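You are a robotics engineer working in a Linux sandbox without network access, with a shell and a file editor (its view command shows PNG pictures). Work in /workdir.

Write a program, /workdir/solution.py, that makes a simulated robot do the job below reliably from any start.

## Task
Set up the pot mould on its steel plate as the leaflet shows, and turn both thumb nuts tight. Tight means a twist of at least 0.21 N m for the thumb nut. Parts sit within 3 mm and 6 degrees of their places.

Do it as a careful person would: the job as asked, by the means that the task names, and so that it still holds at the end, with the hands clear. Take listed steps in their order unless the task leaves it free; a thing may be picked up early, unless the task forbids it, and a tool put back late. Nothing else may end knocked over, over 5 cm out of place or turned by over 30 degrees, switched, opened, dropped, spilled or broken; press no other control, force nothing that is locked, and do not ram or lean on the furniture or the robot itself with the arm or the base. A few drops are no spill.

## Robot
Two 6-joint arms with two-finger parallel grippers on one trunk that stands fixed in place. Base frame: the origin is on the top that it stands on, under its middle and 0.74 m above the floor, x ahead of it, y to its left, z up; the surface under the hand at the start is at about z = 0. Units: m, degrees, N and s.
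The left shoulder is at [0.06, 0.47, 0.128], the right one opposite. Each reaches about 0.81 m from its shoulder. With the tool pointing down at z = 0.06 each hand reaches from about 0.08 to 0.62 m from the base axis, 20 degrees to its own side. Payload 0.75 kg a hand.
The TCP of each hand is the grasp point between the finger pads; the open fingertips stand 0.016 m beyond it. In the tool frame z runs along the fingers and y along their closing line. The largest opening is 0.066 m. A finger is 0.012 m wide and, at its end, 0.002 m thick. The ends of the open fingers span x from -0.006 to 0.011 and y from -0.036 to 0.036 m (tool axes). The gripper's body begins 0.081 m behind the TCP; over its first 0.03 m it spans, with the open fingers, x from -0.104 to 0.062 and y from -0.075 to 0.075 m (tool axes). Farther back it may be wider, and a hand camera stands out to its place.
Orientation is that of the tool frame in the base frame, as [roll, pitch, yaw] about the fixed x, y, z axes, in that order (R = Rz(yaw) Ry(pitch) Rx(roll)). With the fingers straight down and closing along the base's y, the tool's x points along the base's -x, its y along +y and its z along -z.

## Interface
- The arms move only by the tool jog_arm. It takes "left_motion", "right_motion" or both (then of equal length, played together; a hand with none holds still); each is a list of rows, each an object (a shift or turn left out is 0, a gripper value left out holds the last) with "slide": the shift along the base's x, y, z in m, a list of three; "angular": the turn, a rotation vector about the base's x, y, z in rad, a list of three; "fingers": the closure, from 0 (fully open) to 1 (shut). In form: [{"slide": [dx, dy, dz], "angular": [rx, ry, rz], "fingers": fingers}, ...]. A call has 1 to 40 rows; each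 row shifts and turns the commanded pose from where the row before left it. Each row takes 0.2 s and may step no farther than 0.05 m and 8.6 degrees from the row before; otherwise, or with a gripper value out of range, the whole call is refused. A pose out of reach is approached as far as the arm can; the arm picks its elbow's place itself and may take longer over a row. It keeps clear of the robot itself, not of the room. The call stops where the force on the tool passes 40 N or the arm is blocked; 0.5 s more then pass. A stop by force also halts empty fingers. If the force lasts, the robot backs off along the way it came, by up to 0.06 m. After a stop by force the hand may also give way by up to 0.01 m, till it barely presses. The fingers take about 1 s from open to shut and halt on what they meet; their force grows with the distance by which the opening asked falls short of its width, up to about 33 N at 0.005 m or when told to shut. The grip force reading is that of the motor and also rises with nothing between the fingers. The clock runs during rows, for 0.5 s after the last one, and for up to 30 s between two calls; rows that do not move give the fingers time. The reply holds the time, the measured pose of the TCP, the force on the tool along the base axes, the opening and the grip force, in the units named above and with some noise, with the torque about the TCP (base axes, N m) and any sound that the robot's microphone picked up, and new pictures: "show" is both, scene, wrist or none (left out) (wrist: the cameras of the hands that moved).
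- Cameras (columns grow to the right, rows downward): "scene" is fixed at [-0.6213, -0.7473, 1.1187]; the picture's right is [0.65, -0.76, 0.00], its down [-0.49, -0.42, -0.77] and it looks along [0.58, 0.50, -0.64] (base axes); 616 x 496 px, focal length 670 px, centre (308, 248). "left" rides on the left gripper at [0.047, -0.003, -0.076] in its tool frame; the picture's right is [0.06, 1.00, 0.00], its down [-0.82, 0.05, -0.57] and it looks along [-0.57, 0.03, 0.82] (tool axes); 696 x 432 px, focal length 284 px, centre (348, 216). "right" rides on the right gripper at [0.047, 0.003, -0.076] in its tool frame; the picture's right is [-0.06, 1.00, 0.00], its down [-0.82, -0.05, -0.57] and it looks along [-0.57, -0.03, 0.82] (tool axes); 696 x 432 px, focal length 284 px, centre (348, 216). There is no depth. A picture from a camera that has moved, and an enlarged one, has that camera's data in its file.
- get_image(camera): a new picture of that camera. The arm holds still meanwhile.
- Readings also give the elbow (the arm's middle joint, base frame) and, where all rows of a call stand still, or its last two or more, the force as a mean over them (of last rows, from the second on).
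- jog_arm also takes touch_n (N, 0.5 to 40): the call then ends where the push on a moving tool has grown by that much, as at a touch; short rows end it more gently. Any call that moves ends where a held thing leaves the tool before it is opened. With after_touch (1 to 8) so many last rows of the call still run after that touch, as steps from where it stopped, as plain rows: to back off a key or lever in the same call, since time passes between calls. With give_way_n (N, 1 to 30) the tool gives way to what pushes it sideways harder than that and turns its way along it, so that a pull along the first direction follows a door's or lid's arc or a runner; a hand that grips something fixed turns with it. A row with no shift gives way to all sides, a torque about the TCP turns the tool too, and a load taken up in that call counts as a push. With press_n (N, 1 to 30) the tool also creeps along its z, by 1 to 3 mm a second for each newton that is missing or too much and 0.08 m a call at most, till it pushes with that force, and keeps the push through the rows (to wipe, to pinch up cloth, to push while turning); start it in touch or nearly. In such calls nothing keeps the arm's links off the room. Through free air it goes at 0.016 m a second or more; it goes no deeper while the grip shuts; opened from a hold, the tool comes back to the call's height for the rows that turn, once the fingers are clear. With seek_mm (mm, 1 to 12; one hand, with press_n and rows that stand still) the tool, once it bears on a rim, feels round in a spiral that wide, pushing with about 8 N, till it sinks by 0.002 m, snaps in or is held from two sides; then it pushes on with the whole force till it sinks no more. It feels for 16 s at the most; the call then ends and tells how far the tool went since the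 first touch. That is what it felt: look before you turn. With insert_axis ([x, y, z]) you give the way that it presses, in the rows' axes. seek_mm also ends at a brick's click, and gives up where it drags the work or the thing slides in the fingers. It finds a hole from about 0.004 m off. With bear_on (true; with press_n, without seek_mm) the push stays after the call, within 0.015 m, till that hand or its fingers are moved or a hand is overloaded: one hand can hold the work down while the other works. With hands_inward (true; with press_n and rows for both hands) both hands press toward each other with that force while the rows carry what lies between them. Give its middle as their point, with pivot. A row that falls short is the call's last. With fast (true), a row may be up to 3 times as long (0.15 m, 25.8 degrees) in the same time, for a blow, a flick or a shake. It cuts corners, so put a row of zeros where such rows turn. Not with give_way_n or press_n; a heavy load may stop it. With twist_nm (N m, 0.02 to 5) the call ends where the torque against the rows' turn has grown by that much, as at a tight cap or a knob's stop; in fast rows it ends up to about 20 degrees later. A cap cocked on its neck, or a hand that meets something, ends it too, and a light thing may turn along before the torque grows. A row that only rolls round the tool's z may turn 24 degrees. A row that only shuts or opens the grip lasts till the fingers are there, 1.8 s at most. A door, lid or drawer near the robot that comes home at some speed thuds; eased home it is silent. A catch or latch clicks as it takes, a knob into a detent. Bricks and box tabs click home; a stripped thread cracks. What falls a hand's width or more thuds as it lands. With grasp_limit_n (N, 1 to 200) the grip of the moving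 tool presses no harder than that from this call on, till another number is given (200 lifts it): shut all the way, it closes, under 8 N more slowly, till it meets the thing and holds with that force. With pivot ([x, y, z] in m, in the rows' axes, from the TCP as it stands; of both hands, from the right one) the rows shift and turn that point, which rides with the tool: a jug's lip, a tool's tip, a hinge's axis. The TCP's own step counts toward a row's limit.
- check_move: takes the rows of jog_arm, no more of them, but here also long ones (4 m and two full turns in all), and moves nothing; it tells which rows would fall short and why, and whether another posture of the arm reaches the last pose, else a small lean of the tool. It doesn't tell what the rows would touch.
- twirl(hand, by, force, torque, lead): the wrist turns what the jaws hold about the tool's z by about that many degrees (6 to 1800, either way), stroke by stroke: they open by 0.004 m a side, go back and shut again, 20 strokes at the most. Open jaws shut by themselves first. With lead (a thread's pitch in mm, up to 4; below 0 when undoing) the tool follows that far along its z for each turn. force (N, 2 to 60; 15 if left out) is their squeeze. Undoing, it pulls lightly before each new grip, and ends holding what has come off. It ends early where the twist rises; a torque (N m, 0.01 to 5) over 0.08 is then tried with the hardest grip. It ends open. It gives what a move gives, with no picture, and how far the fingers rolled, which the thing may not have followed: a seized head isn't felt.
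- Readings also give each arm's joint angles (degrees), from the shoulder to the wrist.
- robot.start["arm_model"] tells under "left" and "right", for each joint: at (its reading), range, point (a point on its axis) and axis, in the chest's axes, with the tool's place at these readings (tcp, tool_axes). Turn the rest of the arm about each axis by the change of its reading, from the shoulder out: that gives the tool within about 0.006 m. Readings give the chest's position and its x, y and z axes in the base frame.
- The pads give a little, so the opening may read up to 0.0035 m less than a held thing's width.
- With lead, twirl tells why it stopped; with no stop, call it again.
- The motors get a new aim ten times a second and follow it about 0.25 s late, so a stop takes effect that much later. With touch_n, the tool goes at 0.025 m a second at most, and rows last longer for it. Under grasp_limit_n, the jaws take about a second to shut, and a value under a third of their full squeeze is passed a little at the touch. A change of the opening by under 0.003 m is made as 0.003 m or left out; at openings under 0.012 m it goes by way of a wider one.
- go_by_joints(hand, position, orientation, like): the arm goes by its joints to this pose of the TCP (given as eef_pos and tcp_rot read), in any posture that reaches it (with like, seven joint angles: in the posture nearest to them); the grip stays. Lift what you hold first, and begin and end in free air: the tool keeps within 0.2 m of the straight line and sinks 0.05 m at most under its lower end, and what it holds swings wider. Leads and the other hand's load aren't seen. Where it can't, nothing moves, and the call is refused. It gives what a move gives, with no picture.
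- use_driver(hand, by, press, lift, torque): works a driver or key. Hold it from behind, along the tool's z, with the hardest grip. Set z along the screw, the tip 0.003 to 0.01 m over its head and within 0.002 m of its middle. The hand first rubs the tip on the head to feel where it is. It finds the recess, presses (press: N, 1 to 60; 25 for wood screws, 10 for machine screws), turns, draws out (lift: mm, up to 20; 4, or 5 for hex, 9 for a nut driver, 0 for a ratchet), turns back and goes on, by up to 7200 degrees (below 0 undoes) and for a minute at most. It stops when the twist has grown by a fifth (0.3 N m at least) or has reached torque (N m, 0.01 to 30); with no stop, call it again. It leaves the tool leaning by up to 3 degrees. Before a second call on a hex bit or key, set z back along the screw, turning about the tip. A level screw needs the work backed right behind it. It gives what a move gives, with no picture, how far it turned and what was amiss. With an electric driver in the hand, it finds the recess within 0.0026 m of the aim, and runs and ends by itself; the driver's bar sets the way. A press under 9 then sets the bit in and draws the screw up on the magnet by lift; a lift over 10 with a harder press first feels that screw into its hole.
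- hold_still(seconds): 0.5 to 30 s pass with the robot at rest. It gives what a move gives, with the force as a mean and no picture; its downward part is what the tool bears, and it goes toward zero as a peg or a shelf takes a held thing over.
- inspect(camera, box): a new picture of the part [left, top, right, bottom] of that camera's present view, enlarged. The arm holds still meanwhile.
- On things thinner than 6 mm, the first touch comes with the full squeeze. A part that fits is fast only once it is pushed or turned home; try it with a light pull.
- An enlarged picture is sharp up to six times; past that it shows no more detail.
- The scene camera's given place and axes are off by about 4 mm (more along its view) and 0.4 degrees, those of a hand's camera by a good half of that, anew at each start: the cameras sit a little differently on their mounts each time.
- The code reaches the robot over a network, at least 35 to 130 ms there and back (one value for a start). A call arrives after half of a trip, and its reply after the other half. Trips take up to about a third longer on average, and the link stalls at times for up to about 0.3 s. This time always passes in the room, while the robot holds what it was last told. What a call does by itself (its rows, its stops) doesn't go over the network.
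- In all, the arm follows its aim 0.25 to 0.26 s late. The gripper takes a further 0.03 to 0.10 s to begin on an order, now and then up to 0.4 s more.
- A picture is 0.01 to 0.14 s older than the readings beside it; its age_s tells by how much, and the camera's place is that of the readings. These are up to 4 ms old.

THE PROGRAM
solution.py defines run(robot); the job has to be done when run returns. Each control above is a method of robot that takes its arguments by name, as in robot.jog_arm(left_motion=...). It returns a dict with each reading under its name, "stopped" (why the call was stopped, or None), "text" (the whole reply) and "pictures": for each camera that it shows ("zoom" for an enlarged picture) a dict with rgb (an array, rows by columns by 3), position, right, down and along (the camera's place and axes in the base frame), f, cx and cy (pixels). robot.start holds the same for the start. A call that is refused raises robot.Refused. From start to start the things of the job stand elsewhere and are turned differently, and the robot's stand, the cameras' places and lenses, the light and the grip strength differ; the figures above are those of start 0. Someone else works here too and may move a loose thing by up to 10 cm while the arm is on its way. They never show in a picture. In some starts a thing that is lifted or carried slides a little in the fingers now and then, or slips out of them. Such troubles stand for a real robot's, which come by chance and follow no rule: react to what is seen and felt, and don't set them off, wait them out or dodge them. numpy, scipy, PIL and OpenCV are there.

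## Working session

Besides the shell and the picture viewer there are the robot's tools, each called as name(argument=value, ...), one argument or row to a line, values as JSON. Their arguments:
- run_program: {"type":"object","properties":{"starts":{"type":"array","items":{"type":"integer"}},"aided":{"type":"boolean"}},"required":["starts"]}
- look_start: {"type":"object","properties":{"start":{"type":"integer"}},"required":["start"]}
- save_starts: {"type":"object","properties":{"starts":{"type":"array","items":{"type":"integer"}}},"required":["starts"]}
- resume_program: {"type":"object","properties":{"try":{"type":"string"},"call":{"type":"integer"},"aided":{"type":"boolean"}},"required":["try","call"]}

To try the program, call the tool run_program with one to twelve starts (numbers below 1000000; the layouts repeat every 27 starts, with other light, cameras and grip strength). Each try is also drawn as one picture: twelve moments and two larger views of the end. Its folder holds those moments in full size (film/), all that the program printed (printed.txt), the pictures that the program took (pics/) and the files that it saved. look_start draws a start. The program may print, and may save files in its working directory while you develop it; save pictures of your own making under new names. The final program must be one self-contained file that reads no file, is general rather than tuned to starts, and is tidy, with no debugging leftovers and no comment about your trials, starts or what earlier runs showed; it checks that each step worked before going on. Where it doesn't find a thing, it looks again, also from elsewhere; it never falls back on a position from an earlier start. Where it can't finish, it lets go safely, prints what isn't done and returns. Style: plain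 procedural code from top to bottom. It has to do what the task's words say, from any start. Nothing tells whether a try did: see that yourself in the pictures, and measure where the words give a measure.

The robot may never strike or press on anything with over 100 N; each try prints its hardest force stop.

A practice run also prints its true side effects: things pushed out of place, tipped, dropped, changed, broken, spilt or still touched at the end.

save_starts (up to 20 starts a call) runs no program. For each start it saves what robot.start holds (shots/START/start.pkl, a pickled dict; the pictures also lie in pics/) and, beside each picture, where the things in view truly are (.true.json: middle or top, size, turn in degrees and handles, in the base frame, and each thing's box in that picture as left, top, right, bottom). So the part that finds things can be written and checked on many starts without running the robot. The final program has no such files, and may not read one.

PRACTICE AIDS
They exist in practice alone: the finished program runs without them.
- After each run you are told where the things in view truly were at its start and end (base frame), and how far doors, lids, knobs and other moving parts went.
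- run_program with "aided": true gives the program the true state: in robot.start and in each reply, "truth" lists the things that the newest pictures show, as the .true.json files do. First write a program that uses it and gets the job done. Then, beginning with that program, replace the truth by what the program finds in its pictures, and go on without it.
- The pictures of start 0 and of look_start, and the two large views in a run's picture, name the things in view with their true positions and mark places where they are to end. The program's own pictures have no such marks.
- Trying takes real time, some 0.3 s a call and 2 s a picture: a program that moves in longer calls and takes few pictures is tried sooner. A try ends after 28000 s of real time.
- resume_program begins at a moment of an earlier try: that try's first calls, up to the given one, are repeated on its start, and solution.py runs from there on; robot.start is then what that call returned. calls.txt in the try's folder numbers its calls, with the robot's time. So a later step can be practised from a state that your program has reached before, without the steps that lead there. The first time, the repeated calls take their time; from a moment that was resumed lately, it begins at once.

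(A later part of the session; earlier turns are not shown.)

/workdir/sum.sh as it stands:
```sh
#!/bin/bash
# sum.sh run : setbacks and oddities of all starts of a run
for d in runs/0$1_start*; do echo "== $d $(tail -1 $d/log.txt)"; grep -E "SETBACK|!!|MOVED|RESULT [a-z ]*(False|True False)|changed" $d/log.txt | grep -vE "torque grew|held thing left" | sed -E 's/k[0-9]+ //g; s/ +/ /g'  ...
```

run_program(
  starts=[164,174,139,141,142,143,144,145],
)

```text
start 164: the program ran to its end; ended at 2076 s after 944 calls; force stops 0; side effects: none; picture: runs/058_start164/film.png
truly, at the start (base frame, m): mould plate middle [0.301, -0.048, 0.051], turned -12.0 degrees; mould core middle [0.016, -0.145, 0.023], turned -101.0 degrees; long wall middle [0.128, 0.236, 0.031], turned -86.0 degrees; end wall middle [0.25, 0.327, 0.031], turned -113.0 degrees; long wall middle [0.188, 0.285, 0.031], turned -94.0 degrees; end wall middle [0.307, 0.17, 0.031], turned -65.0 degrees; collar middle [0.342, -0.278, 0.006], turned 0.0 degrees; clamp bar middle [0.094, 0.001, 0.007], turned -91.0 degrees; drain pin middle [0.282, 0.449, 0.03], turned 83.0 degrees; drain pin middle [0.076, 0.258, 0.03], turned -101.0 degrees; thumb nut middle [0.152, 0.103, 0.009], turned -162.0 degrees; thumb nut middle [-0.048, 0.211, 0.009], turned 172.0 degrees; leaflet middle [0.467, 0.371, 0.133], turned -94.0 degrees; pin holder middle [0.318, 0.355, 0.011], turned -90.0 degrees
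truly, at the end (base frame, m): mould plate middle [0.299, -0.051, 0.051], turned -12.0 degrees; mould core middle [0.299, -0.052, 0.033], turned 168.0 degrees; long wall middle [0.309, -0.004, 0.041], turned 168.0 degrees; end wall middle [0.364, -0.064, 0.041], turned -102.0 degrees; long wall middle [0.29, -0.098, 0.041], turned -12.0 degrees; end wall middle [0.235, -0.038, 0.041], turned -102.0 degrees; collar middle [0.299, -0.051, 0.046], turned -12.0 degrees; clamp bar middle [0.299, -0.052, 0.079], turned 168.0 degrees; drain pin middle [0.274, -0.046, 0.074], turned 31.0 degrees; drain pin middle [0.325, -0.057, 0.074], turned 153.0 degrees; thumb nut middle [0.405, -0.073, 0.095], turned 130.0 degrees; thumb nut middle [0.193, -0.029, 0.095], turned -168.0 degrees; leaflet middle [0.467, 0.371, 0.133], turned -94.0 degrees; pin holder middle [0.318, 0.355, 0.011], turned -90.0 degrees
The mould is set up and both nuts are tight.

start 174: the program ran to its end; ended at 2076 s after 1049 calls; force stops 0; side effects: none; picture: runs/058_start174/film.png
truly, at the start (base frame, m): mould plate middle [0.396, -0.082, 0.051], turned 1.0 degrees; mould core middle [0.029, -0.233, 0.023], turned -18.0 degrees; long wall middle [0.06, 0.348, 0.031], turned -172.0 degrees; end wall middle [0.236, 0.323, 0.031], turned -97.0 degrees; long wall middle [0.196, 0.229, 0.031], turned 90.0 degrees; end wall middle [0.33, 0.061, 0.031], turned -102.0 degrees; collar middle [0.424, -0.324, 0.006], turned 18.0 degrees; clamp bar middle [0.105, -0.018, 0.007], turned -87.0 degrees; drain pin middle [-0.045, 0.238, 0.03], turned 15.0 degrees; drain pin middle [0.252, 0.062, 0.03], turned -134.0 degrees; thumb nut middle [0.143, 0.146, 0.009], turned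 -85.0 degrees; thumb nut middle [0.189, -0.192, 0.009], turned -118.0 degrees; leaflet middle [0.476, 0.308, 0.133], turned -91.0 degrees; pin holder middle [0.318, 0.305, 0.011], turned -90.0 degrees
truly, at the end (base frame, m): mould plate middle [0.396, -0.082, 0.051], turned 1.0 degrees; mould core middle [0.395, -0.082, 0.033], turned 1.0 degrees; long wall middle [0.394, -0.034, 0.041], turned -179.0 degrees; end wall middle [0.461, -0.081, 0.041], turned 92.0 degrees; long wall middle [0.396, -0.13, 0.041], turned 1.0 degrees; end wall middle [0.329, -0.084, 0.041], turned -89.0 degrees; collar middle [0.395, -0.082, 0.046], turned 1.0 degrees; clamp bar middle [0.395, -0.083, 0.079], turned -179.0 degrees; drain pin middle [0.421, -0.082, 0.074], turned -160.0 degrees; drain pin middle [0.369, -0.083, 0.074], turned -144.0 degrees; thumb nut middle [0.504, -0.08, 0.095], turned -160.0 degrees; thumb nut middle [0.288, -0.085, 0.095], turned -167.0 degrees; leaflet middle [0.476, 0.308, 0.133], turned -91.0 degrees; pin holder middle [0.318, 0.305, 0.011], turned -90.0 degrees
The mould is set up and both nuts are tight.

start 139: the program ran to its end; ended at 1759 s after 836 calls; force stops 0; side effects: none; picture: runs/058_start139/film.png
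truly, at the start (base frame, m): mould plate middle [0.288, 0.0, 0.051], turned -90.0 degrees; mould core middle [0.102, -0.18, 0.023], turned -29.0 degrees; long wall middle [0.104, 0.218, 0.031], turned -8.0 degrees; end wall middle [0.202, 0.352, 0.031], turned -89.0 degrees; long wall middle [0.316, 0.332, 0.031], turned 90.0 degrees; end wall middle [0.282, 0.229, 0.031], turned -90.0 degrees; collar middle [0.332, -0.293, 0.006], turned -20.0 degrees; clamp bar middle [0.127, 0.044, 0.007], turned 90.0 degrees; drain pin middle [0.521, 0.051, 0.03], turned -82.0 degrees; drain pin middle [0.366, 0.254, 0.03], turned 51.0 degrees; thumb nut middle [0.443, 0.053, 0.009], turned 76.0 degrees; thumb nut middle [0.395, 0.181, 0.009], turned -176.0 degrees; leaflet middle [0.547, 0.304, 0.133], turned -89.0 degrees; pin holder middle [0.368, 0.355, 0.011], turned -90.0 degrees
truly, at the end (base frame, m): mould plate middle [0.288, 0.0, 0.051], turned -90.0 degrees; mould core middle [0.288, 0.0, 0.033], turned -90.0 degrees; long wall middle [0.24, 0.0, 0.041], turned -90.0 degrees; end wall middle [0.288, -0.066, 0.041], turned 180.0 degrees; long wall middle [0.336, 0.0, 0.041], turned 90.0 degrees; end wall middle [0.287, 0.066, 0.041], turned 0.0 degrees; collar middle [0.288, 0.0, 0.046], turned -90.0 degrees; clamp bar middle [0.288, -0.001, 0.079], turned 90.0 degrees; drain pin middle [0.288, -0.027, 0.074], turned -42.0 degrees; drain pin middle [0.288, 0.026, 0.074], turned 25.0 degrees; thumb nut middle [0.288, -0.108, 0.095], turned 70.0 degrees; thumb nut middle [0.288, 0.108, 0.095], turned 160.0 degrees; pin holder middle [0.368, 0.355, 0.011], turned -90.0 degrees; leaflet middle [0.547, 0.304, 0.133], turned -89.0 degrees
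The mould is set up and both nuts are tight.

start 141: the program ran to its end; ended at 1934 s after 907 calls; force stops 0; side effects: none; picture: runs/058_start141/film.png
truly, at the start (base frame, m): mould plate middle [0.327, -0.029, 0.051], turned -92.0 degrees; mould core middle [0.522, -0.107, 0.023], turned 130.0 degrees; long wall middle [0.129, 0.272, 0.031], turned -6.0 degrees; end wall middle [0.318, 0.278, 0.031], turned -81.0 degrees; long wall middle [0.143, 0.158, 0.031], turned -125.0 degrees; end wall middle [0.311, 0.165, 0.031], turned -97.0 degrees; collar middle [0.41, -0.305, 0.006], turned 133.0 degrees; clamp bar middle [0.201, -0.061, 0.007], turned -95.0 degrees; drain pin middle [0.417, 0.205, 0.03], turned 148.0 degrees; drain pin middle [0.353, 0.171, 0.03], turned 81.0 degrees; thumb nut middle [0.265, 0.386, 0.009], turned 5.0 degrees; thumb nut middle [0.419, 0.154, 0.009], turned 64.0 degrees; pin holder middle [0.418, 0.305, 0.011], turned -90.0 degrees; leaflet middle [0.591, 0.244, 0.133], turned -91.0 degrees
truly, at the end (base frame, m): mould plate middle [0.327, -0.029, 0.051], turned -92.0 degrees; mould core middle [0.327, -0.029, 0.033], turned 88.0 degrees; long wall middle [0.375, -0.031, 0.041], turned 88.0 degrees; end wall middle [0.329, 0.037, 0.041], turned -2.0 degrees; long wall middle [0.279, -0.027, 0.041], turned -92.0 degrees; end wall middle [0.324, -0.095, 0.041], turned 178.0 degrees; collar middle [0.327, -0.028, 0.046], turned 88.0 degrees; clamp bar middle [0.327, -0.028, 0.079], turned -92.0 degrees; drain pin middle [0.329, -0.003, 0.074], turned 116.0 degrees; drain pin middle [0.326, -0.054, 0.074], turned 57.0 degrees; thumb nut middle [0.323, -0.137, 0.095], turned 24.0 degrees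; thumb nut middle [0.331, 0.079, 0.095], turned 24.0 degrees; pin holder middle [0.418, 0.305, 0.011], turned -90.0 degrees; leaflet middle [0.591, 0.244, 0.133], turned -91.0 degrees
The mould is set up and both nuts are tight.

start 142: the program ran to its end; ended at 1892 s after 873 calls; force stops 0; side effects: none; picture: runs/058_start142/film.png
truly, at the start (base frame, m): mould plate middle [0.326, -0.064, 0.051], turned -83.0 degrees; mould core middle [0.21, -0.37, 0.023], turned 111.0 degrees; long wall middle [0.133, 0.242, 0.031], turned -76.0 degrees; end wall middle [0.324, 0.332, 0.031], turned -92.0 degrees; long wall middle [0.269, 0.238, 0.031], turned 73.0 degrees; end wall middle [0.337, 0.195, 0.031], turned -79.0 degrees; collar middle [0.48, -0.358, 0.006], turned -121.0 degrees; clamp bar middle [0.151, -0.1, 0.007], turned 86.0 degrees; drain pin middle [0.365, 0.395, 0.03], turned 125.0 degrees; drain pin middle [0.396, 0.124, 0.03], turned -21.0 degrees; thumb nut middle [0.466, -0.052, 0.009], turned 98.0 degrees; thumb nut middle [0.262, 0.124, 0.009], turned -79.0 degrees; pin holder middle [0.418, 0.305, 0.011], turned -90.0 degrees; leaflet middle [0.597, 0.236, 0.133], turned -90.0 degrees
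truly, at the end (base frame, m): mould plate middle [0.326, -0.064, 0.051], turned -83.0 degrees; mould core middle [0.327, -0.063, 0.033], turned 97.0 degrees; long wall middle [0.374, -0.059, 0.041], turned 97.0 degrees; end wall middle [0.319, 0.002, 0.041], turned -173.0 degrees; long wall middle [0.279, -0.069, 0.041], turned -83.0 degrees; end wall middle [0.334, -0.13, 0.041], turned -174.0 degrees; collar middle [0.327, -0.064, 0.046], turned -83.0 degrees; clamp bar middle [0.327, -0.063, 0.079], turned 97.0 degrees; drain pin middle [0.324, -0.038, 0.074], turned 79.0 degrees; drain pin middle [0.329, -0.089, 0.074], turned -23.0 degrees; thumb nut middle [0.339, -0.171, 0.095], turned 75.0 degrees; thumb nut middle [0.314, 0.043, 0.095], turned -104.0 degrees; pin holder middle [0.418, 0.305, 0.011], turned -90.0 degrees; leaflet middle [0.597, 0.236, 0.133], turned -90.0 degrees
The mould is set up and both nuts are tight.

start 143: the program ran to its end; ended at 1854 s after 872 calls; force stops 0; side effects: none; picture: runs/058_start143/film.png
truly, at the start (base frame, m): mould plate middle [0.331, -0.088, 0.051], turned -83.0 degrees; mould core middle [0.154, -0.255, 0.023], turned -47.0 degrees; long wall middle [0.149, 0.228, 0.031], turned 53.0 degrees; end wall middle [0.367, 0.167, 0.031], turned -73.0 degrees; long wall middle [0.269, 0.226, 0.031], turned 84.0 degrees; end wall middle [0.325, 0.131, 0.031], turned -90.0 degrees; collar middle [0.419, -0.357, 0.006], turned -3.0 degrees; clamp bar middle [0.146, -0.02, 0.007], turned -101.0 degrees; drain pin middle [0.357, 0.413, 0.03], turned -37.0 degrees; drain pin middle [0.467, 0.174, 0.03], turned 168.0 degrees; thumb nut middle [0.43, 0.113, 0.009], turned 158.0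 degrees; thumb nut middle [0.491, -0.114, 0.009], turned 98.0 degrees; pin holder middle [0.418, 0.305, 0.011], turned -90.0 degrees; leaflet middle [0.594, 0.25, 0.133], turned -90.0 degrees
truly, at the end (base frame, m): mould plate middle [0.331, -0.088, 0.051], turned -83.0 degrees; mould core middle [0.331, -0.088, 0.033], turned -83.0 degrees; long wall middle [0.283, -0.093, 0.041], turned -83.0 degrees; end wall middle [0.324, -0.022, 0.041], turned -174.0 degrees; long wall middle [0.379, -0.083, 0.041], turned 97.0 degrees; end wall middle [0.338, -0.154, 0.041], turned -174.0 degrees; collar middle [0.331, -0.088, 0.046], turned 97.0 degrees; clamp bar middle [0.332, -0.088, 0.079], turned -83.0 degrees; drain pin middle [0.334, -0.115, 0.074], turned -59.0 degrees; drain pin middle [0.328, -0.063, 0.074], turned 142.0 degrees; thumb nut middle [0.318, 0.019, 0.095], turned 107.0 degrees; thumb nut middle [0.344, -0.195, 0.095], turned 76.0 degrees; pin holder middle [0.418, 0.305, 0.011], turned -90.0 degrees; leaflet middle [0.594, 0.25, 0.133], turned -90.0 degrees
The mould is set up and both nuts are tight.

start 144: the program ran to its end; ended at 1609 s after 777 calls; force stops 0; side effects: none; picture: runs/058_start144/film.png
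truly, at the start (base frame, m): mould plate middle [0.297, -0.001, 0.051], turned -90.0 degrees; mould core middle [0.02, -0.18, 0.023], turned 13.0 degrees; long wall middle [-0.005, 0.171, 0.031], turned 149.0 degrees; end wall middle [0.315, 0.28, 0.031], turned -78.0 degrees; long wall middle [0.214, 0.261, 0.031], turned -69.0 degrees; end wall middle [0.272, 0.224, 0.031], turned -92.0 degrees; collar middle [0.359, -0.27, 0.006], turned 16.0 degrees; clamp bar middle [0.157, 0.048, 0.007], turned 89.0 degrees; drain pin middle [0.365, 0.18, 0.03], turned -49.0 degrees; drain pin middle [0.135, 0.249, 0.03], turned -136.0 degrees; thumb nut middle [0.248, 0.437, 0.009], turned 42.0 degrees; thumb nut middle [0.452, -0.121, 0.009], turned -42.0 degrees; leaflet middle [0.51, 0.311, 0.133], turned -92.0 degrees; pin holder middle [0.368, 0.355, 0.011], turned -90.0 degrees
truly, at the end (base frame, m): mould plate middle [0.298, 0.0, 0.051], turned -90.0 degrees; mould core middle [0.297, 0.0, 0.033], turned -90.0 degrees; long wall middle [0.346, -0.001, 0.041], turned 90.0 degrees; end wall middle [0.298, 0.066, 0.041], turned 0.0 degrees; long wall middle [0.25, -0.001, 0.041], turned -90.0 degrees; end wall middle [0.297, -0.067, 0.041], turned -180.0 degrees; collar middle [0.298, -0.001, 0.046], turned 90.0 degrees; clamp bar middle [0.298, 0.001, 0.079], turned 90.0 degrees; drain pin middle [0.298, 0.026, 0.074], turned -60.0 degrees; drain pin middle [0.298, -0.026, 0.074], turned -30.0 degrees; thumb nut middle [0.298, 0.108, 0.095], turned -38.0 degrees; thumb nut middle [0.297, -0.108, 0.095], turned -65.0 degrees; leaflet middle [0.51, 0.311, 0.133], turned -92.0 degrees; pin holder middle [0.368, 0.355, 0.011], turned -90.0 degrees
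The mould is set up and both nuts are tight.

start 145: the program ran to its end; ended at 1870 s after 857 calls; force stops 0; side effects: none; picture: runs/058_start145/film.png
truly, at the start (base frame, m): mould plate middle [0.343, -0.048, 0.051], turned -78.0 degrees; mould core middle [0.125, -0.183, 0.023], turned -1.0 degrees; long wall middle [0.217, 0.275, 0.031], turned -92.0 degrees; end wall middle [0.297, 0.309, 0.031], turned -96.0 degrees; long wall middle [0.124, 0.139, 0.031], turned -4.0 degrees; end wall middle [0.447, 0.16, 0.031], turned -88.0 degrees; collar middle [0.414, -0.339, 0.006], turned 104.0 degrees; clamp bar middle [0.208, -0.05, 0.007], turned -90.0 degrees; drain pin middle [0.355, 0.441, 0.03], turned 163.0 degrees; drain pin middle [0.115, 0.259, 0.03], turned 125.0 degrees; thumb nut middle [0.321, 0.192, 0.009], turned 69.0 degrees; thumb nut middle [0.515, 0.005, 0.009], turned 82.0 degrees; pin holder middle [0.418, 0.305, 0.011], turned -90.0 degrees; leaflet middle [0.594, 0.25, 0.133], turned -90.0 degrees
truly, at the end (base frame, m): mould plate middle [0.343, -0.048, 0.051], turned -78.0 degrees; mould core middle [0.343, -0.048, 0.033], turned -79.0 degrees; long wall middle [0.39, -0.038, 0.041], turned 102.0 degrees; end wall middle [0.329, 0.017, 0.041], turned -168.0 degrees; long wall middle [0.296, -0.057, 0.041], turned -78.0 degrees; end wall middle [0.355, -0.112, 0.041], turned -168.0 degrees; collar middle [0.343, -0.048, 0.046], turned 102.0 degrees; clamp bar middle [0.344, -0.048, 0.079], turned -78.0 degrees; drain pin middle [0.338, -0.023, 0.074], turned 100.0 degrees; drain pin middle [0.348, -0.074, 0.074], turned 32.0 degrees; thumb nut middle [0.321, 0.058, 0.095], turned 36.0 degrees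; thumb nut middle [0.365, -0.154, 0.095], turned 36.0 degrees; pin holder middle [0.418, 0.305, 0.011], turned -90.0 degrees; leaflet middle [0.594, 0.25, 0.133], turned -90.0 degrees
The mould is set up and both nuts are tight.
```

```bash
cd /workdir && ./sum.sh 58; grep -h "twist" runs/058_start164/log.txt | tail -30 | cut -c1-120
```

```text
== runs/058_start139 [1759] END real 1301 cpu 212
[268] changed -0.1 -2.1 -0.3 / 5.9 -0.1 0.6 True
[274] changed -0.2 -2.1 -0.1 / 5.8 -0.1 0.5 True
== runs/058_start141 [1934] END real 1421 cpu 259
[154] RESULT core True False -3.3 -2.7 -0.0 / -0.0 -0.0 0.1 
== runs/058_start142 [1892] END real 1347 cpu 215
== runs/058_start143 [1854] END real 1330 cpu 217
== runs/058_start144 [1609] END real 1128 cpu 181
== runs/058_start145 [1870] END real 1352 cpu 228
== runs/058_start164 [2076] END real 1557 cpu 311
== runs/058_start174 [2076] END real 1540 cpu 266
[863] changed -0.7 -2.1 2.8 / 5.0 -2.2 -0.4 True
[878] changed -0.9 -2.3 3.2 / 4.8 -2.0 -0.0 True
[1505]    twist 398 0.28 0.0286  -0.3  -0.7   0.3 / -0.3   0.1   1.5
[1506]    twist 396 0.29 0.0286  -0.3  -0.6   0.3 / -0.2   0.1   1.4
[1507]    twist 394 0.34 0.0286  -0.3  -0.5   0.4 / -0.2   0.0   1.8
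[1508]    twist 392 0.34 0.0286  -0.3  -0.5   0.4 / -0.3  -0.0   2.0
[2050]    twist 386 0.23 0.0286   0.3   1.0   3.1 /  0.3  -0.3   1.4
[2051]    twist 384 0.28 0.0286   0.3   1.0   3.2 /  0.3  -0.3   1.7
[2052]    twist 382 0.3 0.0286   0.3   1.0   3.2 /  0.2  -0.3   1.6
[2053]    twist 380 0.34 0.0286   0.3   1.1   3.2 /  0.3  -0.4   1.6
[2054]    twist 378 0.33 0.0286   0.2   1.1   3.1 /  0.2  -0.4   1.8
[2055]    twist 376 0.43 0.0286   0.2   1.2   3.1 /  0.2  -0.4   2.1
[2056]    twist 374 0.46 0.0286   0.2   1.4   3.1 /  0.1  -0.4   2.1
```

View /workdir/runs/058_start164/film.png

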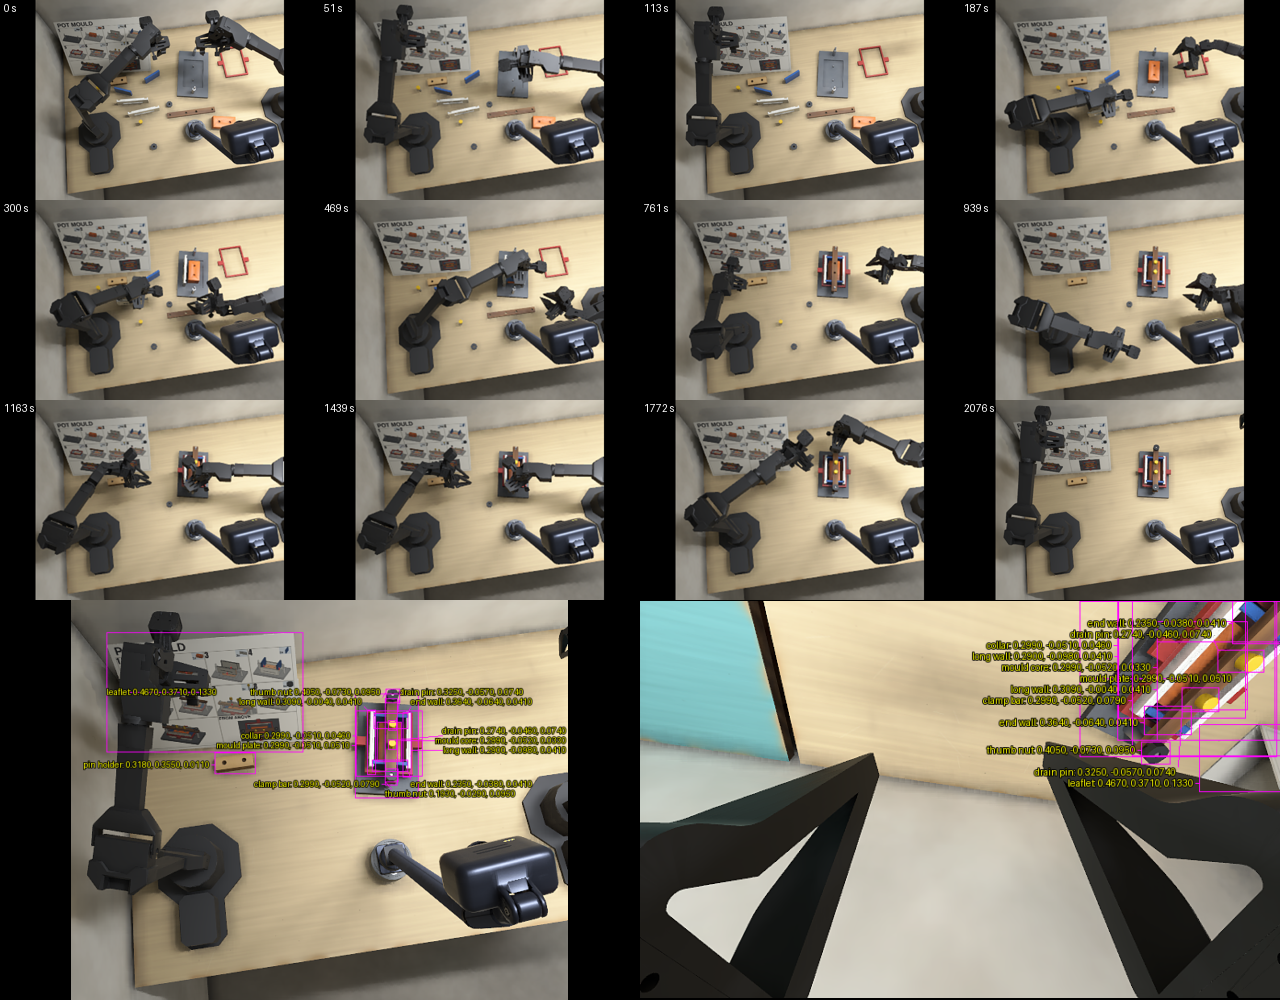

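```bash
cd /workdir && rm -rf src_bak9 && cp -r src src_bak9 && cat src/head.py src/geom.py src/fit.py | grep -v '#DEV$'
```

```text
import itertools

import cv2
import numpy as np
from scipy.linalg import block_diag
from scipy.optimize import least_squares
from scipy.spatial import ConvexHull
from scipy.spatial.transform import Rotation

MM = 0.001

# ---------------------------------------------------------------- poses

def pose(p=(0, 0, 0), R=None):
    T = np.eye(4)
    T[:3, 3] = p
    if R is not None:
        T[:3, :3] = R
    return T


def turn(vector):
    return Rotation.from_rotvec(vector).as_matrix()


def spin(axis, degrees):
    """The pose that turns about the x, y or z axis."""
    return pose(R=turn(np.eye(3)["xyz".index(axis)] * np.radians(degrees)))


def flat(x, y, yaw, z=0.0):
    return pose((x, y, z)) @ spin("z", yaw)


def inv(T):
    return pose(-T[:3, :3].T @ T[:3, 3], T[:3, :3].T)


def carry(T, points):
    return np.asarray(points) @ T[:3, :3].T + T[:3, 3]


def carry_all(poses, points):
    return points @ poses[:, :3, :3].transpose(0, 2, 1) + poses[:, None, :3, 3]


def gap(A, B):
    """Shift and rotation vector that lead from pose A to pose B."""
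    return np.r_[B[:3, 3] - A[:3, 3], Rotation.from_matrix(B[:3, :3] @ A[:3, :3].T).as_rotvec()]


def nudged(T, d):
    return pose(T[:3, 3] + d[:3], turn(d[3:]) @ T[:3, :3])


def lifted(T, height):
    return pose(T[:3, 3] + (0, 0, height), T[:3, :3])


def yaw_of(T):
    return np.degrees(np.arctan2(T[1, 0], T[0, 0]))


def lean_of(T):
    return np.degrees(np.arccos(np.clip(T[2, 2], -1, 1)))


def spread(mm, degrees):
    """Six standard deviations, from one or three values each for the shift and the turn."""
    return np.r_[np.ones(3) * mm * MM, np.radians(np.ones(3) * degrees)]


# ---------------------------------------------------------------- shapes (given in mm)

def solid(lower, upper, round_sided=False):
    """The convex solid between two polygons."""
    lower, upper = np.array(lower, float) * MM, np.array(upper, float) * MM
    corners = np.r_[lower, upper]
    hull = ConvexHull(corners)
    planes = hull.equations[np.unique(hull.equations.round(6), axis=0, return_index=True)[1]]
    edges = [(a, b) for ring in (lower, upper) for a, b in zip(ring, np.roll(ring, 1, 0))]
    return {"corners": corners, "planes": planes, "edges": [] if round_sided else edges + list(zip(lower, upper)),
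            "facets": corners[hull.simplices], "normals": hull.equations[:, :3]}


def block(x0, x1, y0, y1, z0, z1, inset=0.0):
    def ring(z, d):
        return [(x0 + d, y0 + d, z), (x1 - d, y0 + d, z), (x1 - d, y1 - d, z), (x0 + d, y1 - d, z)]
    return solid(ring(z0, 0), ring(z1, inset))


def chamfered(x0, x1, y0, y1, z0, z1, chamfer):
    return [block(x0, x1, y0, y1, z0, z1 - chamfer), block(x0, x1, y0, y1, z1 - chamfer, z1, chamfer)]


def circle(x, radius, z, count, phase=0.0):
    a = np.arange(count) * 2 * np.pi / count + phase
    return np.c_[x + radius * np.cos(a), radius * np.sin(a), np.full(count, float(z))]


def inside(shape, points, margin=0.0):
    depth = points @ shape["planes"][:, :3].T + shape["planes"][:, 3]
    return (np.maximum.reduceat(depth, shape["firsts"], 1) < margin).any(1)


def skin_of(shape, solids, count=120):
    """Points spread evenly over the outer faces, and their normals, each as long as the area that it stands for."""
    facets, normals = (np.concatenate([s[key] for s in solids]) for key in ("facets", "normals"))
    areas = np.cumsum(np.linalg.norm(np.cross(facets[:, 1] - facets[:, 0], facets[:, 2] - facets[:, 0]), axis=1) / 2)
    which = np.searchsorted(areas, (np.arange(count) + 0.5) / count * areas[-1])
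    u = np.outer(np.arange(count) + 0.5, (0.7549, 0.5698)) % 1
    u = np.where(u.sum(1, keepdims=True) > 1, 1 - u, u)
    points = np.einsum("nk,nki->ni", np.c_[u, 1 - u.sum(1)], facets[which])
    outer = ~inside(shape, points + 0.1 * MM * normals[which])
    return points[outer], normals[which][outer] * areas[-1] / count


def make_shape(solids, rods=(), rings=(), lines=(), pitch=1.5, painted=slice(None)):
    """A shape: its solids, and points with tangents along its creases, rims and drawn lines.

    A rod is (x, radius, z0, z1), a ring (x, radius, z), both upright on the x axis.
    painted picks the solids that have the thing's colour."""
    solids = list(solids) + [solid(circle(x, r, z0, 10), circle(x, r, z1, 10), True) for x, r, z0, z1 in rods]
    shape = {"planes": np.concatenate([s["planes"] for s in solids]),
             "firsts": np.cumsum([0] + [len(s["planes"]) for s in solids[:-1]]),
             "corners": np.concatenate([s["corners"] for s in solids]),
             "rods": np.array(rods, float).reshape(-1, 4) * MM}
    shape["skin"], shape["faces"] = skin_of(shape, solids[painted])
    points, tangents = [np.zeros((0, 3))], [np.zeros((0, 3))]
    around = circle(0, 0.05 * MM, 0, 32, 0.05)
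    segments = [(a, b, True) for s in solids for a, b in s["edges"]]
    for a, b, crease in segments + [(np.array(a) * MM, np.array(b) * MM, False) for a, b in lines]:
        length = np.linalg.norm(b - a)
        count = int(length / (pitch * MM) + 0.6)
        along = (b - a) / length
        p = a + np.outer((np.arange(count) + 0.5) / max(count, 1), b - a)
        if crease and count:
            across = np.linalg.svd(along[None])[2][1:]
            filled = inside(shape, (p[:, None] + around[:, :2] @ across).reshape(-1, 3)).reshape(count, -1).sum(1)
            p = p[(abs(filled - 16) > 1) & (filled < 31)]
        points.append(p)
        tangents.append(np.tile(along, (len(p), 1)))
    for x, radius, z in rings:
        count = int(np.clip(radius * 5, 16, 48))
        points.append(circle(x, radius, z, count) * MM)
        tangents.append(circle(0, 1, 0, count, np.pi / 2))
    points, tangents = np.concatenate(points), np.concatenate(tangents)
    once = np.sort(np.unique(np.round(points / MM + 0.013, 1), axis=0, return_index=True)[1])
    shape["points"], shape["tangents"] = points[once], tangents[once]
    low, high = shape["corners"].min(0), shape["corners"].max(0)
    shape["middle"], shape["radius"] = (low + high) / 2, np.linalg.norm(high - low) / 2
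    return shape
# ---------------------------------------------------------------- matching shapes to pictures
# A node is a pose that hangs on a parent node (or on the base frame), with or without a shape.
# A view is a picture with the node of its camera.

def node(T, shape=None, parent=None):
    return {"T": T, "shape": shape, "parent": parent}


def world(n):
    return n["T"] if n["parent"] is None else world(n["parent"]) @ n["T"]


def known(n):
    return n["T"] is not None and (n["parent"] is None or known(n["parent"]))


def hangs_on(n, ancestor):
    return n is not None and (n is ancestor or hangs_on(n["parent"], ancestor))


def camera_pose(picture):
    axes = np.array([picture["right"], picture["down"], picture["along"]], float).T
    return pose(picture["position"], Rotation.from_matrix(axes).as_matrix())


def make_view(picture, camera):
    rgb = np.asarray(picture["rgb"], np.uint8)
    return {"rgb": rgb, "tone": cv2.GaussianBlur(np.log(np.float32(rgb) + 25), (0, 0), 0.7), "camera": camera,
            "f": picture["f"], "centre": np.array([picture["cx"], picture["cy"]]) - 0.5,
            "size": np.array(rgb.shape[1::-1]), "robot": [], "fields": {}}


def project(view, points):
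    """Pixels and depths of points of the base frame."""
    p = carry(inv(world(view["camera"])), points)
    return view["centre"] + view["f"] * p[..., :2] / np.maximum(p[..., 2:], 1e-3), p[..., 2]


def in_frame(view, pixels, border=2):
    return ((pixels >= border) & (pixels <= view["size"] - 1 - border)).all(-1)


def hidden(eye, points, bodies):
    """Which points the bodies hide from the eye."""
    covered = np.zeros(len(points), bool)
    rays = points - eye
    for body in bodies:
        shape, T = body["shape"], world(body)
        to_middle = carry(T, shape["middle"]) - eye
        t = np.clip(rays @ to_middle / (rays ** 2).sum(1), 0, 1)
        near = np.flatnonzero(~covered & (np.linalg.norm(t[:, None] * rays - to_middle, axis=1) < shape["radius"]))
        if len(near):
            normals, offsets = shape["planes"][:, :3], shape["planes"][:, 3] + 0.06 * MM
            d0 = normals @ carry(inv(T), eye) + offsets
            d1 = carry(inv(T), points[near]) @ normals.T + offsets
            cross = d0 / np.where(d0 == d1, 1e-12, d0 - d1)
            enter = np.where(d0 > 0, np.where(d1 > 0, 2, cross), 0)
            leave = np.where((d0 <= 0) & (d1 > 0), cross, 1)
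            enter, leave = np.maximum.reduceat(enter, shape["firsts"], 1), np.minimum.reduceat(leave, shape["firsts"], 1)
            covered[near] = ((enter > 0) & (enter < leave)).any(1)
    return covered


def outline(view, body, bodies, spacing=4.0):
    """The body's edge points that the view shows, with their tangents, in the body's frame."""
    shape, T = body["shape"], world(body)
    eye = world(view["camera"])[:3, 3]
    points, tangents = [shape["points"]], [shape["tangents"]]
    for x, radius, z0, z1 in shape["rods"]:
        away = carry(inv(T), eye)[:2] - (x, 0)
        if np.hypot(*away) > 1.2 * radius:
            z = np.arange(z0 + 0.75 * MM, z1, 1.5 * MM)
            for side in (-1, 1):
                a = np.arctan2(away[1], away[0]) + side * np.arccos(radius / np.hypot(*away))
                points.append(np.c_[0 * z + x + radius * np.cos(a), 0 * z + radius * np.sin(a), z])
                tangents.append(np.tile((0.0, 0.0, 1.0), (len(z), 1)))
    points, tangents = np.concatenate(points), np.concatenate(tangents)
    pixels, depth = project(view, carry(T, points))
    step = np.linalg.norm(project(view, carry(T, points + MM * tangents))[0] - pixels, axis=1)
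    keep = np.flatnonzero(in_frame(view, pixels, 4) & (depth > 0.01) & (step > 0.2 * MM * view["f"] / depth))
    travelled = np.cumsum(np.minimum(1.5 * step[keep] / spacing, 1))
    keep = keep[np.diff(np.floor(travelled), prepend=0) > 0]
    keep = keep[~hidden(eye, carry(T, points[keep]), bodies + view["robot"])]
    return points[keep], tangents[keep]


def edge_normals(view, T, points, tangents):
    pixels = project(view, carry(T, points))[0]
    d = project(view, carry(T, points + 0.2 * MM * tangents))[0] - pixels
    return pixels, np.c_[-d[:, 1], d[:, 0]] / np.linalg.norm(d, axis=1, keepdims=True)


def sample(image, pixels):
    pixels = pixels.astype(np.float32)
    return cv2.remap(image, pixels[..., 0], pixels[..., 1], cv2.INTER_LINEAR, borderMode=cv2.BORDER_REPLICATE)


def edge_offsets(view, pixels, normals, reach):
    """Offsets along the normals of the likeliest few edges, and how clear each is (0 to 1)."""
    steps = np.arange(-np.ceil(reach) - 4, np.ceil(reach) + 5)
    line = pixels[:, None] + steps[:, None] * normals[:, None]
    side = normals[:, None, ::-1] * (1, -1)
    profile = sum(sample(view["tone"], line + k * side) for k in (-1.5, 0, 1.5)) / 3
    slope = (profile[:, 2:] - profile[:, :-2]) / 2
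    strength = np.linalg.norm(slope, axis=2)
    before, here, after = strength[:, 2:-4], strength[:, 3:-3], strength[:, 4:-2]
    sharp = here - np.minimum(strength[:, :-6], strength[:, 6:])
    offsets = steps[4:-4] + np.clip((after - before) / (2 * np.maximum(2 * here - before - after, 1e-6)), -0.5, 0.5)
    clear = np.where((here >= before) & (here > after), sharp ** 2 / (sharp ** 2 + 0.03 ** 2) * (sharp > 0.008), 0)
    best = np.argsort(-clear * np.exp(-0.5 * (offsets / reach) ** 2), 1)[:, :4]
    return np.take_along_axis(offsets, best, 1), np.take_along_axis(clear, best, 1)


def washed_out(view, body, pixels):
    """Which pixels are too bright to tell whether a white body has an edge there."""
    if body["shape"] is not SHAPES["long wall"]:
        return False
    return sample(view["tone"], pixels[:, None] + [(0, 0), (2, 2), (2, -2), (-2, 2), (-2, -2)]).min((1, 2)) > np.log(268)


def fit(views, targets, bodies, free, reaches):
    """Move the free nodes until the targets' edges lie on the edges in the views.

    free lists (node, its expected pose, six standard deviations in its own axes); bodies may hide edges;
    reaches are the shrinking search distances in mm. Gives the covariance of the free nodes and, for each
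    target, the share of its shown edge points that were matched and their number."""
    prior = block_diag(*[T[:3, :3] / part ** 2 @ T[:3, :3].T for _, T, sigma in free for part in sigma.reshape(2, 3)])
    for reach in reaches:
        found = []
        for view in views:
            for k, target in enumerate(targets):
                points, tangents = outline(view, target, bodies)
                if len(points):
                    pixels, normals = edge_normals(view, world(target), points, tangents)
                    scale = view["f"] * MM / np.median(project(view, carry(world(target), points))[1])
                    width = max(reach * scale, 1.5)
                    offsets, clear = edge_offsets(view, pixels, normals, width)
                    found.append((view, k, points, normals, (pixels * normals).sum(1)[:, None] + offsets, clear, width, scale))
        for narrowing in (0.6, 0.45, 0.35):
            H = prior.copy()
            g = prior @ np.concatenate([gap(n["T"], expected) for n, expected, _ in free])
            matched = np.zeros((len(targets), 2))
            for view, k, points, normals, places, clear, width, scale in found:
                p = carry(world(targets[k]), points)
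                pixels, depth = project(view, p)
                misses = places - (pixels * normals).sum(1)[:, None]
                likely = clear * np.exp(-0.5 * (misses / (narrowing * width)) ** 2)
                total = likely.sum(1)
                miss = (likely * misses).sum(1) / (total + 1e-9)
                weight = total / (total + 0.25) / (1.0 + (0.3 * scale) ** 2)
                pull = np.c_[normals * view["f"], -((pixels - view["centre"]) * normals).sum(1)] / depth[:, None]
                pull = pull @ world(view["camera"])[:3, :3].T
                J = np.zeros((len(p), len(prior)))
                for i, (n, _, _) in enumerate(free):
                    sign = hangs_on(targets[k], n) - hangs_on(view["camera"], n)
                    if sign:
                        axes = np.eye(3) if n["parent"] is None else world(n["parent"])[:3, :3]
                        J[:, 6 * i:6 * i + 6] = sign * np.c_[pull @ axes, np.cross(p - world(n)[:3, 3], pull) @ axes]
                H += J.T @ (J * weight[:, None])
                g += J.T @ (weight * miss)
                met = ((clear > 0.2) & (abs(misses) < max(1.0, 0.4 * scale))).any(1)
                matched[k] += np.where(met, 1, 0.5 * washed_out(view, targets[k], pixels)).sum(), len(p)
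            change = np.linalg.solve(H, g)
            for i, (n, _, _) in enumerate(free):
                n["T"] = nudged(n["T"], change[6 * i:6 * i + 6])
    return np.linalg.inv(H), matched[:, 0] / np.maximum(matched[:, 1], 1), matched[:, 1]


def edge_field(view, blur):
    """How strong an edge lies near each pixel, for eight directions of its normal."""
    if blur not in view["fields"]:
        tone = cv2.GaussianBlur(view["tone"], (0, 0), 0.6)
        gx, gy = cv2.Sobel(tone, -1, 1, 0, scale=1 / 8), cv2.Sobel(tone, -1, 0, 1, scale=1 / 8)
        xx, xy, yy = (gx * gx).sum(2), (gx * gy).sum(2), (gy * gy).sum(2)
        strength = np.sqrt(xx + yy)
        strength = np.maximum(strength - cv2.morphologyEx(strength, cv2.MORPH_OPEN, np.ones((5, 5), np.uint8)), 0)
        strength = strength ** 2 / (strength ** 2 + 0.03 ** 2)
        direction = np.arctan2(2 * xy, xx - yy) / 2
        disc = cv2.getStructuringElement(cv2.MORPH_ELLIPSE, (2 * int(blur) + 1,) * 2)
        layers = [strength * np.cos(direction - k * np.pi / 8) ** 16 for k in range(8)]
        view["fields"][blur] = np.array([cv2.GaussianBlur(cv2.dilate(np.uint8(255 * a), disc), (0, 0), 0.5 + blur / 2)
                                         for a in layers])
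    return view["fields"][blur]


def edge_scores(view, body, bodies, poses, blur, most=300):
    """The summed edge support for the body at each of these poses near its own, and the number of points."""
    points, tangents = outline(view, body, bodies)
    if not len(points):
        return np.zeros(len(poses)), 0
    some = np.linspace(0, len(points) - 1, min(most, len(points))).astype(int)
    normals = edge_normals(view, world(body), points[some], tangents[some])[1]
    layer = np.round(np.arctan2(normals[:, 1], normals[:, 0]) * 8 / np.pi).astype(int) % 8
    pixels = project(view, carry_all(poses, points[some]))[0]
    u = np.clip(np.round(pixels), 0, view["size"] - 1).astype(int)
    support = edge_field(view, blur)[layer, u[..., 1], u[..., 0]] * in_frame(view, pixels)
    return support.mean(1) / 255 * len(points), len(points)


def pose_grid(T, pivot, *ranges):
    """Poses round T: every mix of these shifts (mm) and turns (degrees) about the pivot."""
    d = np.stack(np.meshgrid(*ranges, indexing="ij"), -1).reshape(-1, 6)
    R = turn(np.radians(d[:, 3:]))
    poses = np.tile(np.eye(4), (len(d), 1, 1))
    poses[:, :3, :3] = R @ T[:3, :3]
    poses[:, :3, 3] = R @ (T[:3, 3] - pivot) + pivot + d[:, :3] * MM
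    return poses
```

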